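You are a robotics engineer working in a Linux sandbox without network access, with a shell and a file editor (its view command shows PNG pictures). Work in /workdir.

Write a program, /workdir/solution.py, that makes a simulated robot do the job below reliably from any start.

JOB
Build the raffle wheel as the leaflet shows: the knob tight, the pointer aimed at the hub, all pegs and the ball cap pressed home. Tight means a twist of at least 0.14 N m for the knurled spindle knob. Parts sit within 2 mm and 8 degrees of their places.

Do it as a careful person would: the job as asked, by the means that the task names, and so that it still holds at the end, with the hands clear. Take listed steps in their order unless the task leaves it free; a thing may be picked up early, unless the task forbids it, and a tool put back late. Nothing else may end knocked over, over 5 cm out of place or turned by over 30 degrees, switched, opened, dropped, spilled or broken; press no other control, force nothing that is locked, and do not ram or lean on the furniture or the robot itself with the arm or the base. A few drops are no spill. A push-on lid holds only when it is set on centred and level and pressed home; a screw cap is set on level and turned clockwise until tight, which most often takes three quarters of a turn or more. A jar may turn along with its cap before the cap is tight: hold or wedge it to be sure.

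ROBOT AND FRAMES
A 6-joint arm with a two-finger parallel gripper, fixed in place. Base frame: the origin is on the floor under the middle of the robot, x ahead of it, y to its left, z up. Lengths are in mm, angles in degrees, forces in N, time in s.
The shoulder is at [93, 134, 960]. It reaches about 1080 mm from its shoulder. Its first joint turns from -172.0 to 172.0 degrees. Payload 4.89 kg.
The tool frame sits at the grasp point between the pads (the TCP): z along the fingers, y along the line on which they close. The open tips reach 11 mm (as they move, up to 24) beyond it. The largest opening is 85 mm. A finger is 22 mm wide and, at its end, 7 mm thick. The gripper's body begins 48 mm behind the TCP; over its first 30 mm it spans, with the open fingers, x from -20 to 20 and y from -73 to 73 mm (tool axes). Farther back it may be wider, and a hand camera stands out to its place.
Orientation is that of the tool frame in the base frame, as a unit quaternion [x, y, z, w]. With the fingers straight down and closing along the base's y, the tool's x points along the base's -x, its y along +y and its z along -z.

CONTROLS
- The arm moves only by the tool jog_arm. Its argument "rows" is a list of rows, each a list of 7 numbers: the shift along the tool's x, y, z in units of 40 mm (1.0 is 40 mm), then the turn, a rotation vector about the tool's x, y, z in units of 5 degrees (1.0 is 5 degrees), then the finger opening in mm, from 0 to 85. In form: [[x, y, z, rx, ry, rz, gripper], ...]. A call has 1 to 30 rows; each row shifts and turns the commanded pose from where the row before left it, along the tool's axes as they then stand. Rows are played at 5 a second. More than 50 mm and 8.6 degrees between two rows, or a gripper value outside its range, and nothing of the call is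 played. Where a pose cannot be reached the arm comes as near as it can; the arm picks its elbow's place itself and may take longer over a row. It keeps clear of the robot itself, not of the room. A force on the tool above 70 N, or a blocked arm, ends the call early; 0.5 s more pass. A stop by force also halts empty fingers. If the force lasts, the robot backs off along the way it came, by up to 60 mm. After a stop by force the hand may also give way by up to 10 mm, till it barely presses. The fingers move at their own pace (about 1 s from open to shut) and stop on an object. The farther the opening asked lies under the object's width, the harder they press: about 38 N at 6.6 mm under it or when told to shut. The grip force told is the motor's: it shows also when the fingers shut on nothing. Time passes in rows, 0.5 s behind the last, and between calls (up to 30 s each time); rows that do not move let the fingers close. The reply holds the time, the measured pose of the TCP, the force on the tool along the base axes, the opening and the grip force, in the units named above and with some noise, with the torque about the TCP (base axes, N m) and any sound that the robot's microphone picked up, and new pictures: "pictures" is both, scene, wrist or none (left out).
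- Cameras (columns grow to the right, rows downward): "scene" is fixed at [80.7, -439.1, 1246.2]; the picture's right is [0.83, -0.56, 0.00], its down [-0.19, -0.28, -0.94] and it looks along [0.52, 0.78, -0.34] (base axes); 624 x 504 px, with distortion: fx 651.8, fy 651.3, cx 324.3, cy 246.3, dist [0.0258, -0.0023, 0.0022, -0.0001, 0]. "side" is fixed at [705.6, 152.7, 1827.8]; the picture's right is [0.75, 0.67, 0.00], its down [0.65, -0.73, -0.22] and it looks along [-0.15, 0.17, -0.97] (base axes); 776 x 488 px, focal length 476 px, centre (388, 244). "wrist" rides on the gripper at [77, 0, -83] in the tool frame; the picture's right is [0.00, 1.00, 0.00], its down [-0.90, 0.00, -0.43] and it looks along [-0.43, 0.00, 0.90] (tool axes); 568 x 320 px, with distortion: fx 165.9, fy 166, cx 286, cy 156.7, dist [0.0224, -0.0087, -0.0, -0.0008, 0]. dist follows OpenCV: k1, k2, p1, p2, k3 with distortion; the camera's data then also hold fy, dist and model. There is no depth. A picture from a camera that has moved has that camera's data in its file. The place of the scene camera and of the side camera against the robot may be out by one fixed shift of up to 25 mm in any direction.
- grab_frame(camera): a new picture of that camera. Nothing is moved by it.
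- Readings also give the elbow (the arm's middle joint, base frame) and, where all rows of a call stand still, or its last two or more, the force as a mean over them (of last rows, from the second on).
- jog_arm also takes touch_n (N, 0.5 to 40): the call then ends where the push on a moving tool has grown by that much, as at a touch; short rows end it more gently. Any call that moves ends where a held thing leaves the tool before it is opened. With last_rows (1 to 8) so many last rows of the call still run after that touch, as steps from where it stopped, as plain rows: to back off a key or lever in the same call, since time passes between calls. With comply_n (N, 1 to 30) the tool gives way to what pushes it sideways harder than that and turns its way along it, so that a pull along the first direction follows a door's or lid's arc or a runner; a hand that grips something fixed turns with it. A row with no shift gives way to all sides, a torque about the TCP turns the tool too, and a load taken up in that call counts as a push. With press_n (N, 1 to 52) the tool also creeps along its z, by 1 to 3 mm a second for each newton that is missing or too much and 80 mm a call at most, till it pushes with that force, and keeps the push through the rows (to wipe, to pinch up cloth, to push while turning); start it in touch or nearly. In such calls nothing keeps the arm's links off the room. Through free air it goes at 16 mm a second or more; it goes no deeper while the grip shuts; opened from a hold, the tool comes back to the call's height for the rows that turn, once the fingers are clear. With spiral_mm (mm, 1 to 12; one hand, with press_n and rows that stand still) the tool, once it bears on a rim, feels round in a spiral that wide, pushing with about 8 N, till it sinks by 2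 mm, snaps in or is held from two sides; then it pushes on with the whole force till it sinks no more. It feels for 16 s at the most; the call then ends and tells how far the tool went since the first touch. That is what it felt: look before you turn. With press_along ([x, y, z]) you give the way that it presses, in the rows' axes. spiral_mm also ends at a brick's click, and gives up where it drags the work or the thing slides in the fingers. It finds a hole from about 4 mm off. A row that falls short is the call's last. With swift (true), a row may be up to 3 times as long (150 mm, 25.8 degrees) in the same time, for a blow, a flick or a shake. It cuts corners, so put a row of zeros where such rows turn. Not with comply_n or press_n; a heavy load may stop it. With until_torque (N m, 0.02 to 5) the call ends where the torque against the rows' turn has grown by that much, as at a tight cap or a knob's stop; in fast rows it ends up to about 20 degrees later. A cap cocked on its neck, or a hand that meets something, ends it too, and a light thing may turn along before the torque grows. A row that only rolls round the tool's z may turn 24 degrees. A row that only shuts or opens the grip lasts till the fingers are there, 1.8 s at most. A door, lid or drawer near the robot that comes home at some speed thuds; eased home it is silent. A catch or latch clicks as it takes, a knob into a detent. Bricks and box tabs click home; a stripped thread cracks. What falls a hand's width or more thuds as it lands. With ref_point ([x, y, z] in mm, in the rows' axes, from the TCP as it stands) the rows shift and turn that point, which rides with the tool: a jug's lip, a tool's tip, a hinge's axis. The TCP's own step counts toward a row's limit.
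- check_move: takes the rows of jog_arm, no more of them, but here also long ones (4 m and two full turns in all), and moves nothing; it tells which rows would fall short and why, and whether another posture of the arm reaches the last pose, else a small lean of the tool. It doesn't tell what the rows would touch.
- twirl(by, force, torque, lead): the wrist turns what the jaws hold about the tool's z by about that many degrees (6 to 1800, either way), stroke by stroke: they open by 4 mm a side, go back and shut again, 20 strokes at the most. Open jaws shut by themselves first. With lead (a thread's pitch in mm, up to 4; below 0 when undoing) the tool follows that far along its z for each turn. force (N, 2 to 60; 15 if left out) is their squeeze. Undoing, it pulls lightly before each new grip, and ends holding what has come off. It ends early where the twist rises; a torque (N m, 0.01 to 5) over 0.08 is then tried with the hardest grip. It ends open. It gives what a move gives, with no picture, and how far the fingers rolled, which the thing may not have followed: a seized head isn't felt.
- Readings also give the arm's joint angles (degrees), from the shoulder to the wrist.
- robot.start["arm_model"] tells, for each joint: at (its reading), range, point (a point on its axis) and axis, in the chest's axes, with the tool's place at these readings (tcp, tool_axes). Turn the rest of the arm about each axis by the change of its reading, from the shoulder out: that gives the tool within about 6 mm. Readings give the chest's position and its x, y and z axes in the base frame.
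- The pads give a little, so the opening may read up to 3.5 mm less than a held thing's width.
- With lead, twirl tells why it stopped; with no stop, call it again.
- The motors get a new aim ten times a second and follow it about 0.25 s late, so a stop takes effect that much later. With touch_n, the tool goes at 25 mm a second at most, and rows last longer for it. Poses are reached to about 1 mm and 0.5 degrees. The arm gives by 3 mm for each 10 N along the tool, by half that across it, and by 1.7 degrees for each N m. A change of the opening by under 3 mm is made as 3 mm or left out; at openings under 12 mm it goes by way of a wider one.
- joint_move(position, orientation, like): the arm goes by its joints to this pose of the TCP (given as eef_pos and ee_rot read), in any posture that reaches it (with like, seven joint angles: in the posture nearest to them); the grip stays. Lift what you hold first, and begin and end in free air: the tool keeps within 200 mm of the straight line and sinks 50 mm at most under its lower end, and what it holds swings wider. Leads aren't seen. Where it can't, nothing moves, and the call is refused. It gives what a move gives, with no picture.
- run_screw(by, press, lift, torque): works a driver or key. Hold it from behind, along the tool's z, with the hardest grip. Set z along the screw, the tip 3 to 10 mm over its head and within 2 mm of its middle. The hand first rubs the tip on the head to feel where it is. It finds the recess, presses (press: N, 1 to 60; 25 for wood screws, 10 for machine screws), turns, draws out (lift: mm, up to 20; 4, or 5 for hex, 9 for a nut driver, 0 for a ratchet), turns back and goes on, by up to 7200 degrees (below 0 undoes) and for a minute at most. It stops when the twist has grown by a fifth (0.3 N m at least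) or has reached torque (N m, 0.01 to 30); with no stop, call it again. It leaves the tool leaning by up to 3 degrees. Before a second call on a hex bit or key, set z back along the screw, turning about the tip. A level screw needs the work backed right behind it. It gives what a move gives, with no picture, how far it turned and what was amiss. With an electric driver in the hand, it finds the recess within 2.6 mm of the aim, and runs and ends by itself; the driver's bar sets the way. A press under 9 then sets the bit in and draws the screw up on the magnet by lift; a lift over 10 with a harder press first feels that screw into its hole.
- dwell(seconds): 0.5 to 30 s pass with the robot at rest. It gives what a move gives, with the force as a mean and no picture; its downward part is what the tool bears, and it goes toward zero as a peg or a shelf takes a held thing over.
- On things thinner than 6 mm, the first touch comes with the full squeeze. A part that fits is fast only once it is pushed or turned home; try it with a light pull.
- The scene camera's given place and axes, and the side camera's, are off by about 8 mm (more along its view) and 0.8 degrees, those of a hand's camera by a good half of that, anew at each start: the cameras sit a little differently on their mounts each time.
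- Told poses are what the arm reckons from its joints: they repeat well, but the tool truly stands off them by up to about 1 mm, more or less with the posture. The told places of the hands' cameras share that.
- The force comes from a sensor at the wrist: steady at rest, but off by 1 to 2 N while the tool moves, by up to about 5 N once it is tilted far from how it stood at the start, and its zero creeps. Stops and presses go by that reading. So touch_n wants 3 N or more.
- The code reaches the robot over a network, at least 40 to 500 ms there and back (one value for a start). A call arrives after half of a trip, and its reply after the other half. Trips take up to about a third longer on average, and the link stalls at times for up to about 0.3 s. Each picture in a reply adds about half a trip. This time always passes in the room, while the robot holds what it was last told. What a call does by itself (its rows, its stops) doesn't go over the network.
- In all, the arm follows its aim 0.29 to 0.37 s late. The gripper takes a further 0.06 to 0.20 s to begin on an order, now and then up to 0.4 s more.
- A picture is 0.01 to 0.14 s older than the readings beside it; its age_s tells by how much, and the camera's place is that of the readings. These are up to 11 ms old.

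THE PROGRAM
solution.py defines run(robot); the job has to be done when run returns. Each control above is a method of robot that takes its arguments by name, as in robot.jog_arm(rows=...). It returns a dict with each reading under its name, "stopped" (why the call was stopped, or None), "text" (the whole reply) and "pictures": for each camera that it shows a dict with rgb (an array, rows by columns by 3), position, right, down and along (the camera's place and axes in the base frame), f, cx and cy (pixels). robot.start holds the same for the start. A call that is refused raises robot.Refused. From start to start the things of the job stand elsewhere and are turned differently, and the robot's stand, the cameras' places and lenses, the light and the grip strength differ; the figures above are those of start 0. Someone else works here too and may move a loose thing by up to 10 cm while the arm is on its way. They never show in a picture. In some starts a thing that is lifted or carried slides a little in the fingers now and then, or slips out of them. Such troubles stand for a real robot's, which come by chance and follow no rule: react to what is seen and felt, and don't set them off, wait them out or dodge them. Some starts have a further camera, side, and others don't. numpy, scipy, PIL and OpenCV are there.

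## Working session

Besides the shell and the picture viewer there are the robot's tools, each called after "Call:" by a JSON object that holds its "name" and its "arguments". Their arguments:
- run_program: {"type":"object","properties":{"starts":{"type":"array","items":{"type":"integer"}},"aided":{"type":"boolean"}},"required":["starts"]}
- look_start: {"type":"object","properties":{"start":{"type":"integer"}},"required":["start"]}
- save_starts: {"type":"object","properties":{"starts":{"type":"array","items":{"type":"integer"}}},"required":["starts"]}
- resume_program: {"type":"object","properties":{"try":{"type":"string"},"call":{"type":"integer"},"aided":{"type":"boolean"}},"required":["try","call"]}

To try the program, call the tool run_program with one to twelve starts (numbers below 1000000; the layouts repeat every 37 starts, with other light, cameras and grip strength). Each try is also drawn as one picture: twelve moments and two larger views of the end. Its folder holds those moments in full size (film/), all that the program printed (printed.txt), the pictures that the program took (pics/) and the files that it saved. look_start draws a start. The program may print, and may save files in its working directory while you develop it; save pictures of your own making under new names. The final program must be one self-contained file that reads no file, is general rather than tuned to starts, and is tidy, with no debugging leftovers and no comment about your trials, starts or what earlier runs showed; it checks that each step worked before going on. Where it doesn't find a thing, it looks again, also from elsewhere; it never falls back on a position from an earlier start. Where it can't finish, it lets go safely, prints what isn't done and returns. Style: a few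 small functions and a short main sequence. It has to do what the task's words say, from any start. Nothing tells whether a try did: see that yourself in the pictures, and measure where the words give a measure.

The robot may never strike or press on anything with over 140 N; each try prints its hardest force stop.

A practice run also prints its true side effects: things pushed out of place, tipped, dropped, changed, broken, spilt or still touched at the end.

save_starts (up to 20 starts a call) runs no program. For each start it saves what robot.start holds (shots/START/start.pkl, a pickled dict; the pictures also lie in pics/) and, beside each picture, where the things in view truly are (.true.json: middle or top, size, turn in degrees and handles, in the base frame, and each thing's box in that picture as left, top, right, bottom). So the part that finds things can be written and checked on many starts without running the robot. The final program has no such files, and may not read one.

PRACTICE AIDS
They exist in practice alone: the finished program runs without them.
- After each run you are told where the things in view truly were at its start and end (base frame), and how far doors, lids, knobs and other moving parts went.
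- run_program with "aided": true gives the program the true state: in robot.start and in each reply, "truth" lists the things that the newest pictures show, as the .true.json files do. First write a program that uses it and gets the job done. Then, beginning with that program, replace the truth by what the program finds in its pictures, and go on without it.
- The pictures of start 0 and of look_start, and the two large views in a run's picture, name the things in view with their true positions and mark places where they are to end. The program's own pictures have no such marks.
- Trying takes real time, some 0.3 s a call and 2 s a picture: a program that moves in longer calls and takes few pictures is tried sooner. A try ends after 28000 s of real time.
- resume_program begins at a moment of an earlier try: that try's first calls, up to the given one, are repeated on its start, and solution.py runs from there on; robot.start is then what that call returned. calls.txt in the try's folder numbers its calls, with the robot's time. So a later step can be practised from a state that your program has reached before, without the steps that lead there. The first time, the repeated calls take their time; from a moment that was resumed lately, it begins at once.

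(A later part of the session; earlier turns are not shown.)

```bash
cd /workdir && wc -l src/*.py
```

```text
   89 src/a_geo.py
   99 src/b_kit.py
  126 src/c_arm.py
  155 src/d_view.py
  155 src/e_spot.py
  165 src/f_bench.py
  242 src/g_survey.py
  152 src/h_plan.py
  344 src/i_handle.py
   34 src/j_main.py
 1561 total
```

```bash
cd /workdir && cat src/g_survey.py
```

```text
# ---------------------------------------------------------------- looking round

def overview(arm, bench, bearing, radius):
    bearing = np.clip(bearing, -90, 105)  # farther round, the arm meets the robot's body
    place = carry(level(SHOULDER * (1, 1, 0), bearing), (radius, 0, bench.table + LEAFLET_TOP + 40))
    travel(arm, bench, hand_pose(place, bearing + 90, -12))
    return arm.look()


def sweep(arm, bench, attempt):
    """Pictures from high up, along an arc over the base."""
    way = (bench.one("base").middle - SHOULDER)[:2]
    radius = np.clip(norm(way) - 50, 480, 700)
    bearings = heading(way) + np.degrees(np.linspace(-400, 400, 8) / radius) * (1 + 0.15 * (attempt % 3))
    if heading(arm.pose[:3, 3] - SHOULDER) > heading(way):
        bearings = bearings[::-1]
    return [overview(arm, bench, bearing, radius) for bearing in bearings]


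def locate(bench, views, kind, sure=0.45):
    """Finds the base, the wheel or the rack in the pictures and notes its place; tells whether it was found."""
    known = bench.all(kind)
    found = [fit(nearest_views(views, thing.middle), thing, FAR) for thing in known]
    if not found or found[0].score < 0.6:
        height = known[0].pose[2, 3] if known and known[0].on else bench.table
        others = [thing.solids[0] for thing in bench.things if thing.kind in LARGE[:LARGE.index(kind)]]
        below = np.mean([view.pose[:3, 3] for view in views], 0)
        found += find(views, ways_to_lie(kind, height), Relief(height, others), below, 750, 8)
    dbg(kind, np.array([t.score for t in found]))
    best = surest(found)
    if not best or best.score < sure:
        return False
    if known:
        bench.move(known[0], best.pose @ inv(known[0].pose))
    else:
        bench.things.append(best)
    return True


def locate_all(bench, views, kinds, sure=0.45):
    for kind in kinds:
        if not locate(bench, views, kind, sure):
            raise Setback(f"the {kind} was not found")


def views_round(arm, bench, point, count, distance=220):
    """Pictures of a point from sides as unlike as the arm can reach."""
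    def novelty(tool):
        return min(norm(turn_between(tool, other)) + 100 * norm((tool - other)[:3, 2]) for other in chosen)

    tools = viewpoints(arm, bench, point, distance) + viewpoints(arm, bench, point, distance + 50)
    chosen = tools[:1]
    for _ in tools[1:count]:
        chosen.append(max(tools, key=novelty))
    views = []
    for tool in sorted(chosen, key=lambda tool: -arm.joints[5] * postures(tool[None])[0][0, 5]):
        travel(arm, bench, tool)
        views.append(arm.look())
    return views or [look_at(arm, bench, point)]


def place_camera(arm, views):
    """Measures roughly where the camera sits, from the open fingers, which stand out in the mean of the pictures."""
    blend = copy(views[0])
    blend.rgb, blend.clear, blend.pose = np.mean([view.rgb for view in views], 0), np.ones_like(blend.clear), arm.mount
    starts = [Thing("fingers", pose(shift)) for shift in product((-5, 0, 5), repeat=3)]
    fingers = surest(fit([blend], start, FAR, (20, 20, 20, FIXED, FIXED, FIXED)) for start in starts)
    dbg("fingers", fingers.score, -fingers.pose[:3, 3] @ arm.mount[:3, :3])
    if fingers.score > 0.5:
        arm.errors[:3] = -fingers.pose[:3, 3] @ arm.mount[:3, :3]
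    return [view.correct(arm.errors) for view in views]


def calibrate(arm, bench):
    """Measures the errors of camera and joints, and the table's height, from pictures of the lying wheel."""
    wheel, spread = bench.one("wheel"), np.repeat((40, 6, 2.5), (3, 3, 4))
    views = views_round(arm, bench, wheel.middle, 8)
    locate_all(bench, views[-1:], ["wheel"], sure=0.35)

    def motion(guess):
        return about(wheel.middle, np.r_[guess[10:13], 0, 0, guess[13]])

    def gaps(guess, matches):
        pixels = [misfit(view.correct(guess[:10]), matched, motion(guess)) for view, matched in zip(views, matches)]
        return np.concatenate(pixels + 30 * [guess[:10] / spread])

    for reach in (7, 4, 2.5, 1.5, 1.2):
        matches = [match(view.correct(arm.errors), wheel, reach) for view in views]
        best = least_squares(gaps, np.r_[arm.errors, np.zeros(4)], loss="soft_l1", f_scale=reach / 6, args=[matches]).x
        arm.errors, wheel.pose = best[:10], motion(best) @ wheel.pose
    dbg("cal", arm.errors.round(2), wheel.pose[2, 3], [round(float(fit([view], wheel, ()).score), 2) for view in views])
    if fit(views, wheel, ()).score < 0.7:
        arm.errors = np.zeros(10)
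        raise Setback("the pictures of the wheel do not agree")
    bench.table = bench.one("base").pose[2, 3] = wheel.pose[2, 3]


def get_bearings(arm, bench, attempt):
    """Finds base, wheel and leaflet, beginning where the scene camera looks, and calibrates the hand camera."""
    scene = arm.robot.start["pictures"]["scene"]
    eye, along = np.array(scene["position"]), np.array(scene["along"])
    aim = heading(eye + along * (bench.table - eye[2]) / along[2] - SHOULDER)
    bench.things = []
    if not any(locate(bench, [overview(arm, bench, aim + offset + 7 * attempt, 520)], "base")
               for offset in (0, 20, -20, 40, -40, 60, -60, 80, -80)):
        raise Setback("the base was not found")
    views = place_camera(arm, sweep(arm, bench, attempt))
    locate_all(bench, views, ("base", "wheel"), sure=0.2)
    bench.leaflet = find_leaflet(views, bench.table)
    calibrate(arm, bench)


def standing_pegs(views, holder, holes):
    """A peg for each hole, the surest first."""
    pegs = []
    for hole in holes:
        peg = Thing("peg", holder.pose @ pose(hole - SHANK * UP), on=holder)
        near = nearest_views(views, peg.middle)
        peg = fit(near, peg, (2, 1.5), SLIDING)
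        pegs.append(replace(peg, score=peg.score - 0.3 * (holder.kind == "rack" and stands_out(near, peg) < 0.1)))
    dbg("standing", holder.kind, np.sort([peg.score for peg in pegs]))
    return ranked(pegs)


def note_threaded_part(bench, views, kind):
    """A part that slipped from the fingers may have fallen onto its pin, and even home."""
    base = bench.one("base")
    home = base.pose @ pose(SEATS[kind])
    part = surest(fit(views, Thing(kind, raised(home, height)), NEAR, (1, 1, 5, FIXED, FIXED, 5))
                  for height in range(0, 50, 4))
    dbg("threaded", kind, part.score, stands_out(views, part), (part.pose - home)[:3, 3])
    if part.score > 0.55 and (kind in LARGE or stands_out(views, part) > 0.1) and apart(part.pose, home) < 4:
        is_home = part.foot < home[2, 3] + 2 and kind not in ("knob", "cap")
        bench.things = [thing for thing in bench.things if thing.kind != kind]
        bench.things.append(replace(part, pose=home, on=base) if is_home else part)


def note_pegs(bench, views, pegs_in):
    """Notes the pegs in the rack, those that were pressed into the wheel, and any that merely stands on a hole."""
    in_wheel = standing_pegs(views, bench.one("wheel"), WHEEL_HOLES)
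    perched = [Thing("peg", raised(peg.pose, SHANK)) for peg in in_wheel[pegs_in:]]
    perched = [fit(nearest_views(views, peg.middle), peg, NEAR, (2, 2, 2, FIXED, FIXED, FIXED)) for peg in perched]
    dbg("perched", np.sort([peg.score for peg in perched]))
    bench.things += in_wheel[:pegs_in] + [peg for peg in perched if peg.score > 0.55]
    bench.things += [peg for peg in standing_pegs(views, bench.one("rack"), RACK_HOLES) if peg.score > 0.45]


def hide_others(bench, view, thing):
    """Masks what stands higher than a thing's foot and nearer to the camera, or on it."""
    eye = view.pose[:3, 3]
    for other in bench.things:
        if other.on is thing or other not in (thing, thing.on) and norm(other.middle - eye) < norm(thing.middle - eye):
            for solid in other.solids:
                if solid[:, 2].max() > thing.solids[0][:, 2].max() - 3:
                    view.hide(solid)
    return view


def measure(bench, views, thing, freedom=RESTING):
    views = [hide_others(bench, view, thing) for view in views]
    return surest(fit(views, thing, reaches, freedom) for reaches in (NEAR, FAR))


def examine(arm, bench, thing):
    """What a doubtful find turns out to be from close by; it may be a part that has toppled."""
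    views, ground = views_round(arm, bench, thing.middle, 3, 180), bench.relief()
    found = [measure(bench, deepcopy(views), thing)]
    for tilt in TILTS[thing.kind]:
        found += find(views, ways_to_lie(thing.kind, thing.foot, tilt), ground, thing.middle, 40, 1, 7)
    dbg(" examine", thing.kind, thing.score, thing.middle, [(round(part.score, 2), round(part.pose[2, 2], 1)) for part in found])
    return surest(found)


def note_finds(arm, bench, found, sure=1.0):
    """Lists the best finds of a part that is missed; those that score less than sure are first examined."""
    def is_new(part):
        known = bench.things + mistaken
        return bench.missing(part.kind) and all(norm(part.middle - other.middle) > 11 for other in known)

    mistaken = []
    for guess in ranked(found):
        if is_new(guess) and len(mistaken) < 3:
            part = guess if guess.score > sure else examine(arm, bench, guess)
            if is_new(part) and part.score > 0.54:
                bench.things.append(part)
            else:
                mistaken.append(guess)


def note_loose_parts(arm, bench, views, fallen):
    """Looks on the table for the parts not accounted for; one kind may have fallen over."""
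    ground, middle = bench.ground(250), bench.one("base").middle
    for kind in filter(bench.missing, TILTS):
        tilts, most = TILTS[kind] if kind == fallen else TILTS[kind][:1], 4 + 2 * bench.missing(kind)
        found = [part for tilt in tilts
                 for part in find(views, ways_to_lie(kind, bench.table, tilt), ground, middle, 750, most)]
        dbg(kind, bench.missing(kind), np.sort([t.score for t in found])[::-1][:bench.missing(kind) + 2])
        note_finds(arm, bench, found, 1 if tilts[1:] else 0.62)


def hunt(arm, bench, views, kind):
    """Searches on for a part: on base, wheel and rack, and then from close by all over the table."""
    ground, rack, found = bench.ground(250), bench.one("rack"), []
    for top, tilt in product(map(bench.one, LARGE), TILTS[kind]):
        found += comb(views, ways_to_lie(kind, top.solids[0][:, 2].max(), tilt), ground, top.middle)
    dbg("comb", np.sort([t.score for t in found])[::-1][:4])
    note_finds(arm, bench, [part for part in found if part.score > 0.45])
    places = level_grid((*rack.middle[:2] + CHANCE.uniform(-90, 90, 2), bench.table), 900, 180).reshape(-1, 3)
    places = places[np.abs(bench.ground(50).height(places, 0) - bench.table) < 3]
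    for place in sorted(places, key=lambda place: -norm(place - rack.middle)):
        if bench.missing(kind):
            close = views_round(arm, bench, place, 2)
            found = [part for tilt in TILTS[kind]
                     for part in find(close, ways_to_lie(kind, bench.table, tilt), ground, place, 240, 3, 7)]
            dbg("hunt", place, np.sort([t.score for t in found])[::-1][:4])
            note_finds(arm, bench, [part for part in found if part.score > 0.45])


def survey(arm, bench, attempt):
    """Looks over the whole table, from other places at each attempt, and lists what is on it."""
    pegs_in, due = sum(peg.built_in for peg in bench.all("peg")), bench.steps_left()[0]
    views = sweep(arm, bench, attempt)
    locate_all(bench, views, ["base"])
    base = bench.one("base")
    close = views_round(arm, bench, base.middle, 3)
    locate_all(bench, close, ["base"], sure=0.25)
    bench.things = [thing for thing in bench.things if thing.kind in LARGE or thing.on is base]
    if attempt and due != "peg":
        note_threaded_part(bench, close, due)
    views += close
    locate_all(bench, views, ["wheel", "rack"])
    rack = bench.one("rack")
    row = heading(rack.middle - base.middle) + 25 * attempt
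    for thing, radius, angles in ((base, 190, (90, 230, 290)), (rack, 150, (-144, -72, 0, 72, 144))):
        views += [look_at(arm, bench, carry(level(thing.middle, row + angle), (radius, 0, 0))) for angle in angles]
    note_pegs(bench, views, pegs_in)
    note_loose_parts(arm, bench, views, due if attempt else None)
    if attempt and bench.missing(due):
        hunt(arm, bench, views, due)
    dbg_bench(arm, bench)
```

```bash
cd /workdir && cat src/e_spot.py src/f_bench.py src/j_main.py
```

```text
# ---------------------------------------------------------------- finding things

TINTS = {  # weights of log(red / green), log(green / blue) and log(green) that set each kind off against the table
    "wheel": (1, 0, 0), "base": (0.5, -0.5, -0.3), "rack": (0, 1, -0.3),
    "collar": (-0.5, 1, 0), "knob": (-0.5, 1, 0), "pointer": (-0.5, 1, 0),
    "washer": (-0.3, -0.5, 0), "pillar": (-1, 0, 0), "cap": (0.5, 0, 0), "peg": (-1.5, -1.5, 0),
}
LARGE = ("base", "wheel", "rack")
LEAFLET_TOP = 270


def shades(rgb):
    return np.log(np.maximum(rgb, 0) + 8) @ np.float32([[1, 0, 0], [-1, 1, 1], [0, -1, 0]])


def stencils(thing, cell):
    """Masks from above, about the thing's middle, of where its tint should be and where not."""
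    middle, border = thing.middle, 4
    size = int(np.abs(np.vstack(thing.solids) - middle)[:, :2].max() / cell) + border + 2
    inside = np.zeros((2 * size + 1, 2 * size + 1), np.float32)
    for solid in thing.solids:
        cv2.fillConvexPoly(inside, cv2.convexHull(((solid - middle)[:, :2] / cell + size).round().astype(np.int32)), 1)
    ring = cv2.dilate(inside, cv2.getStructuringElement(cv2.MORPH_ELLIPSE, (2 * border + 1,) * 2)) - inside
    local = np.moveaxis(carry(inv(thing.pose), level_grid(middle, size * cell, cell)), 2, 0)
    if thing.kind == "wheel":  # red sectors against green ones
        wave = np.cos(np.radians(3 * heading(local)))
        return inside * (wave > 0.8), inside * (wave < -0.8)
    bare = norm(local[:2], axis=0) > 115 if thing.kind == "base" else 1  # the wheel may be on it
    return cv2.erode(inside, None) * bare, ring


def tint_map(views, kind, grid):
    """The tint that most pictures agree on at each point of a grid, and where enough of them show it."""
    tints = np.sort([np.where(seen, shades(rgb) @ np.float32(TINTS[kind]), np.inf)
                     for rgb, seen in (view.from_above(grid) for view in views)], axis=0)
    count = np.isfinite(tints).sum(0)
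    seen = count >= (2 if len(views) > 3 else 1)
    return np.where(seen, np.take_along_axis(tints, (count[None] - 1) // 2, 0)[0], 0), seen


def spot(views, rests, ground, around, reach, most):
    """For each patch of a kind's tint near a point, a few guesses at how the thing rests there."""
    kind, foot = rests[0].kind, rests[0].foot
    cell = 5 if kind in LARGE else 2
    grid = level_grid((*around[:2], min(rests[0].middle[2], foot + 14)), reach, cell)
    tint, seen = tint_map(views, kind, grid)
    tint = cv2.medianBlur(tint, 5) if kind in LARGE else tint
    free = np.abs(ground.height(grid, 0) - foot) < 3
    seen &= free | (kind not in LARGE)
    layers, contrasts = np.dstack([seen, seen * tint, seen * tint ** 2]), []
    for rest in rests:
        sums = [cv2.filter2D(layers, -1, mask / mask.sum(), borderType=0) for mask in stencils(rest, cell)]
        share, mean, power = np.moveaxis(sums, 3, 0)
        mean, power = mean / np.maximum(share, 0.05), power / np.maximum(share, 0.05)
        contrasts.append((mean[0] - mean[1]) / np.sqrt(np.abs(power - mean ** 2).sum(0) + 0.02) * share.min(0))
    contrasts = np.array(contrasts) * free * (norm(grid - SHOULDER, axis=2) < 1130)
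    groups = np.array_split(range(len(rests)), min(len(rests), 3))
    for _ in range(most):
        best = contrasts.max(0)
        if best.max() < (1 if kind in ("base", "wheel") else 0.6):
            return
        near = norm(grid - grid[best == best.max()][0], axis=2) < 4 * cell ** 2
        guesses = []
        for group in groups:
            local = contrasts[:, near][group]
            which, where = np.unravel_index(local.argmax(), local.shape)
            guesses.append(rests[group[which]].over(grid[near][where]))
        contrasts[:, near] = 0
        yield guesses


def stands_out(views, thing):
    """By how much the thing has more of its tint than what lies round it."""
    body, gains = max(thing.solids, key=lambda solid: np.ptp(solid, axis=0).prod()), []
    for view in views:
        rim = cv2.convexHull(view.project(body).astype(np.float32))[:, 0]
        inner, outer = (rim.mean(0) + share * (rim - rim.mean(0)) for share in (0.7, 1.4))
        if sample(view.clear, inner).mean() > 0.8:
            gains.append(np.median(shades(sample(view.rgb, inner)), 0) - np.median(shades(sample(view.rgb, outer)), 0))
    return np.median(gains, 0) @ TINTS[thing.kind] if gains else 0


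def ways_to_lie(kind, height, tilt=0):
    period, step = {"wheel": (120, 15), "base": (360, 8), "rack": (180, 10)}.get(kind, (SYMMETRY.get(kind, 1), 15))
    return [at_rest(kind, UP * height, yaw, tilt) for yaw in range(0, 360 if tilt % 180 else period, step)]


def nearest_views(views, point):
    def distance(view):
        hidden = 1 - sample(view.clear, view.project(point + circle(15, 0))).mean()
        return norm(view.pose[:3, 3] - point) + 1000 * hidden

    return sorted(views, key=distance)[:5]


def find(views, rests, ground, around, reach, most, spread=0):
    """Things that lie near a point in one of the given ways; the fits also start that spread off each patch."""
    found, shifts = [], level_grid((0, 0, 0), spread, spread or 1).reshape(-1, 3)
    for guesses in spot(views, rests, ground, around, reach, most):
        near = nearest_views(views, guesses[0].middle)
        starts = [replace(guess, pose=pose(shift) @ guess.pose) for guess in guesses for shift in shifts]
        thing = surest(fit(near, start, (5, *NEAR)) for start in starts)
        if thing.kind in LARGE or stands_out(near, thing) > 0.1:
            found.append(thing)
    return found


def comb(views, rests, ground, around):
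    """The best fits from starts all over a top whose colours may hide a part's tint."""
    places, rough = level_grid(around, 200, 12).reshape(-1, 3), []
    for place in places[np.abs(ground.height(places, 0) - rests[0].foot) < 3]:
        near = nearest_views(views, place)[:3]
        rough += [fit(near, rest.over(place), (5, 3)) for rest in rests[::3]]
    return [fit(nearest_views(views, thing.middle), thing) for thing in ranked(rough)[:30]]


def features(view):
    grey = cv2.normalize(np.log(view.rgb.mean(2) + 8), None, 0, 255, cv2.NORM_MINMAX).astype(np.uint8)
    keys, looks = cv2.SIFT_create(contrastThreshold=0.02).detectAndCompute(grey, view.clear.astype(np.uint8))
    return view.pose[:3, 3], view.rays([key.pt for key in keys] + [(0, 0)]), looks


def point_cloud(views):
    """The places of features that show in two pictures."""
    points, marked = [np.zeros(3)], [found for found in map(features, views) if len(found[1]) > 5]
    for (eye, rays, looks), (other_eye, other_rays, other_looks) in combinations(marked, 2):
        for best, second in cv2.BFMatcher().knnMatch(looks, other_looks, 2):
            if best.distance < 0.85 * second.distance and norm(other_eye - eye) > 50:
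                pair = np.column_stack([rays[best.queryIdx], -other_rays[best.trainIdx]])
                depths = np.linalg.lstsq(pair, other_eye - eye, rcond=None)[0]
                if norm(eye + pair @ depths - other_eye) < 5 and depths.min() > 60:
                    points.append(eye + depths[0] * pair[:, 0])
    return np.array(points)


def find_leaflet(views, table):
    """The leaflet on its stand as a flight of steps; it is the slanting plane with the most features."""
    slant, width, planes = np.tan(np.radians(30)), 435, []
    points = point_cloud(views) - UP * table
    points = points[(points[:, 2] > 30) & (points[:, 2] < LEAFLET_TOP)]
    for yaw in range(360):
        x, y, z = carry(level(yaw=-yaw), points).T
        counts, bounds = np.histogram(x - slant * z, np.arange(300, 1400, 4))
        foot = bounds[np.convolve(counts, np.ones(3), "same").argmax()] + 2
        planes.append((y[np.abs(x - slant * z - foot) < 6], foot, yaw))
    across, foot, yaw = max(planes, key=lambda plane: len(plane[0]))
    if len(across) < 40:
        raise Setback("the leaflet was not found")
    left, right = np.percentile(across, (2, 98))
    frame = level(UP * table, yaw) @ pose((foot, (left + right) / 2, 0))
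    half = width - min(right - left, width) / 2
    return [carry(frame, block(100 - slant * z / 2, half, 0, z + 10, 100 + slant * z / 2))
            for z in range(0, LEAFLET_TOP, 10)]


# ---------------------------------------------------------------- keeping clear

CELL, MAP_REACH = 2, 1300
MAST = block(150, 170, 0, 2000, -300)  # the robot's own body, behind the arm


class Bench:
    """What is known of the table and of the things on it."""

    def __init__(self):
        self.table = 750.0  # a table's usual height, until it is measured
        self.leaflet = [block(MAP_REACH, MAP_REACH, 0, self.table + LEAFLET_TOP)]  # anywhere, until it is found
        self.things = []
        self.vacated = []  # places on the table where parts lay

    def all(self, kind):
        return [thing for thing in self.things if thing.kind == kind]

    def one(self, kind):
        return self.all(kind)[0]

    def missing(self, kind):
        return max(ORDER.count(kind) - len(self.all(kind)), 0)

    def steps_left(self):
        built = [thing.kind for thing in self.things if thing.built_in]
        return [kind for number, kind in enumerate(ORDER) if ORDER[:number].count(kind) >= built.count(kind)]

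    def move(self, thing, motion):
        thing.pose = motion @ thing.pose
        for rider in self.things:
            if rider.on is thing:
                self.move(rider, motion)

    def relief(self, without=None, wary=False):
        """A wary relief allows for things having been shifted since they were seen."""
        solids = [solid for thing in self.things if thing is not without for solid in thing.solids]
        solids += [carry(base.pose, block(180, 105, 0, 82, 75)) for base in self.all("base") if wary]
        return Relief(self.table + 40 * wary, [MAST] + self.leaflet + solids)

    def ground(self, beyond):
        """A relief in which the table ends that far beyond the places where things have been seen."""
        solids = self.leaflet + [solid for thing in self.things for solid in thing.solids]
        top = np.vstack([beyond * circle(1, 0) + (x, y, self.table) for x, y, _ in np.vstack(solids + self.vacated)])
        return Relief(0, [top, MAST] + solids)


class Relief:
    """Height maps of the table top, in which everything is widened by a margin."""

    def __init__(self, table, solids):
        heights = np.full((2 * MAP_REACH // CELL,) * 2, table, np.float32)
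        for solid in sorted(solids, key=lambda solid: solid[:, 2].max()):
            cv2.fillConvexPoly(heights, cv2.convexHull(self.cells(solid)), max(solid[:, 2].max(), table))
        self.maps = {margin: cv2.dilate(heights, cv2.getStructuringElement(cv2.MORPH_ELLIPSE, (margin + 1,) * 2))
                     for margin in (0, 2, 4, 6, 12)}
        self.maps[50] = cv2.dilate(heights, np.ones((51, 51)))

    @staticmethod
    def cells(points):
        return ((points[..., :2] + MAP_REACH) / CELL + 0.5).clip(0, 2 * MAP_REACH // CELL - 1).astype(np.int32)

    def height(self, points, margin):
        cells = self.cells(points)
        return self.maps[margin][cells[..., 1], cells[..., 0]]

    def depth(self, points, margin):
        """How deep the lowest of the points lies in anything."""
        return (self.height(points, margin) - points[..., 2]).max(-1)

    def check(self, tools, hand, margins):
        """For tool poses: the joint angles, and for each margin how deep hand or arm would be in anything."""
        tools = np.array(tools)
        joints, links = postures(tools)
        points = hand @ tools[:, :3, :3].transpose(0, 2, 1) + tools[:, None, :3, 3]
        return joints, np.maximum([self.depth(points, margin) for margin in margins], self.depth(links - 72 * UP, 50))

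    def cost(self, tools, opening, headroom=0, held=None):
        """How cramped each tool pose is; infinite where it collides or, with that much headroom, is out of reach."""
        joints, depths = self.check(tools, hand_points(opening, held), (0, 2, 6, 12))
        above = postures(raised(np.array(tools), headroom))[0]
        stretched, folded = 30 - np.minimum(joints, above)[:, 2], np.maximum(joints, above)[:, 2] - 140
        twisted = np.abs(joints[:, 5]) - 160
        cost = [100, 60, 15] @ (depths[1:] > 0) + 2 * np.maximum(stretched, folded).clip(0) + 12 * twisted.clip(0)
        return np.where((depths[0] < 0) & (folded < 14), cost, np.inf), joints


@cache
def box_surface(box):
    grid = np.array(list(product(*(np.linspace(low, high, int((high - low) / 12) + 2) for low, high in box))))
    return grid[(grid[:, :, None] == np.array(box)).any((1, 2))]


def hand_points(opening, held=None):
    """Points over the surface of the hand and of what it holds, in the tool frame."""
    return np.vstack([box_surface(box) for box in hand_boxes(opening)] + (held.solids if held else []))


def arcs(start, goal):
    """Ways between two tool poses: turning either way round, and drawing in or straightening up on the way."""
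    yaws = [heading(tool[:3, 1]) - 90 for tool in (start, goal)]
    leans = [turn_between(hand_pose(UP, yaw, 0), tool) for yaw, tool in zip(yaws, (start, goal))]
    inward = unit((SHOULDER - (start + goal)[:3, 3] / 2) * (1, 1, 0))
    short = wrap(yaws[1] - yaws[0])
    for draw, straighten, turn in product((0, 100, -100, 220, -220), (0, 1), (short, short - np.copysign(360, short))):
        swing = np.hypot(turn, norm(leans[1] - leans[0]) + straighten * 3 * max(map(norm, leans)))
        rows = int(max(np.hypot(norm((goal - start)[:3, 3]), 3.2 * draw) / 41, swing / 8.2)) + 1
        yield [hand_pose(((1 - t) * start + t * goal)[:3, 3] + inward * draw * np.sin(np.pi * t), yaws[0] + t * turn, 0)
               @ pose(turn=((1 - t) * leans[0] + t * leans[1]) * (1 - straighten * np.sin(np.pi * t)))
               for t in np.linspace(0, 1, 2 * rows + 1)]


def best_route(arm, bench, goal):
    """The shortest path over everything to a pose or above it; empty if there is none."""
    relief, best, least = bench.relief(wary=apart(arm.pose, goal) > 60), [], np.inf
    hand = hand_points(max(arm.opening, arm.reply["width"]), arm.held)
    for path in map(np.array, sorted(arcs(arm.pose, goal), key=len)):
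        if len(path) > least:
            break
        needed = path[:, 2, 3] + relief.check(path, hand, (12,))[1][0] + 12
        ramps = needed - 8 * np.maximum(np.abs(np.subtract.outer(*[range(len(path))] * 2)) - 3, 0)
        path[:, 2, 3] = np.maximum(path[:, 2, 3], ramps.max(1))
        joints = postures(path)[0][1:]
        joints = joints[np.isfinite(joints[:9, 0]).argmax():]  # the arm may begin just outside its usual range
        cost = len(path) + max(needed.max() - bench.table - 160, 0) / 4
        if cost < least and np.abs(np.diff(joints, axis=0, prepend=[arm.joints])).max() < 45:
            best, least = [path[0]] * (2 if path[0, 2, 3] > arm.pose[2, 3] + 4 else 0) + list(path[2::2]), cost
    return best


def travel(arm, bench, goal, settle=0, guarded=False):
    """Goes to a pose and comes down on it, at least by settle; if guarded, a touch ends the descent."""
    over = best_route(arm, bench, raised(goal, settle))
    if not over:  # by way of an easy posture, high up
        swing, *_, roll = np.nanmean([arm.joints, postures(goal[None])[0][0]], 0)
        arm.follow(best_route(arm, bench, forward((swing, 20, 80, 100, 90, roll))))
        over = best_route(arm, bench, raised(goal, settle))
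    if not over:
        raise Setback("there is no free way for the arm")
    fall = over[-1][2, 3] - goal[2, 3]
    down = [raised(goal, height) for height in (fall, fall / 2, min(fall / 4, 3), 0) if fall > 2]
    if not (arm.follow(over) and arm.follow(down[1:], 5, touch_n=10) if guarded else arm.follow(over + down)):
        raise Setback(arm.reply["stopped"] or "the arm fell short")


def viewpoints(arm, bench, point, distance):
    """Tool poses that show a point just past the fingers, the steepest and nearest views first."""
    eye = CAMERA + distance * unit(np.array([-0.26, 0, 1]))
    choices = list(product(range(0, 360, 15), (10, -5, -17, -30, -42, -55)))
    tools = [hand_pose(point, yaw, lean) @ pose(-eye) for yaw, lean in choices]
    cost, joints = bench.relief(wary=True).cost(raised(np.array(tools), -10), arm.opening, 50)
    cost += [abs(lean + 17) for _, lean in choices] + 0.2 * np.nan_to_num(np.abs(joints - arm.joints).max(1))
    return [tools[i] for i in np.argsort(cost) if cost[i] < np.inf]


def look_at(arm, bench, point):
    """A picture of a point, from farther off or less steeply where the arm cannot do better."""
    for inward, distance in ((0, 230), (0, 300), (100, 230), (200, 300)):
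        tools = viewpoints(arm, bench, point + inward * unit((SHOULDER - point) * (1, 1, 0)), distance)
        if tools:
            travel(arm, bench, tools[0])
            break
    return arm.look()


# ---------------------------------------------------------------- the job

def free_hand(arm, bench):
    """Lays down what the hand holds, and rises."""
    try:
        if holding(arm):
            return put_down(arm, bench, arm.taken_from)
    except Setback as setback:
        print(f"Could not lay the part down: {setback}")
    let_go(arm, bench)


def run(robot):
    arm, bench = Arm(robot), Bench()
    setbacks, surveyed = [], False
    for _ in range(100):
        steps = bench.steps_left()
        if not steps or setbacks.count(steps) >= 6:
            break
        try:
            if not arm.errors.all():
                get_bearings(arm, bench, len(setbacks))
            if not surveyed:
                survey(arm, bench, len(setbacks))
                surveyed = True
            else:
                advance(arm, bench, steps[0])
        except (Setback, robot.Refused) as setback:
            print(f"Setback: {setback}")
            dbg("SETBACK", setback)
            setbacks, surveyed = setbacks + [steps], False
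            free_hand(arm, bench)
    arm.shift(UP * 60)
    print(f"Not done: {', '.join(bench.steps_left())}" if bench.steps_left() else "The raffle wheel is built.")
```

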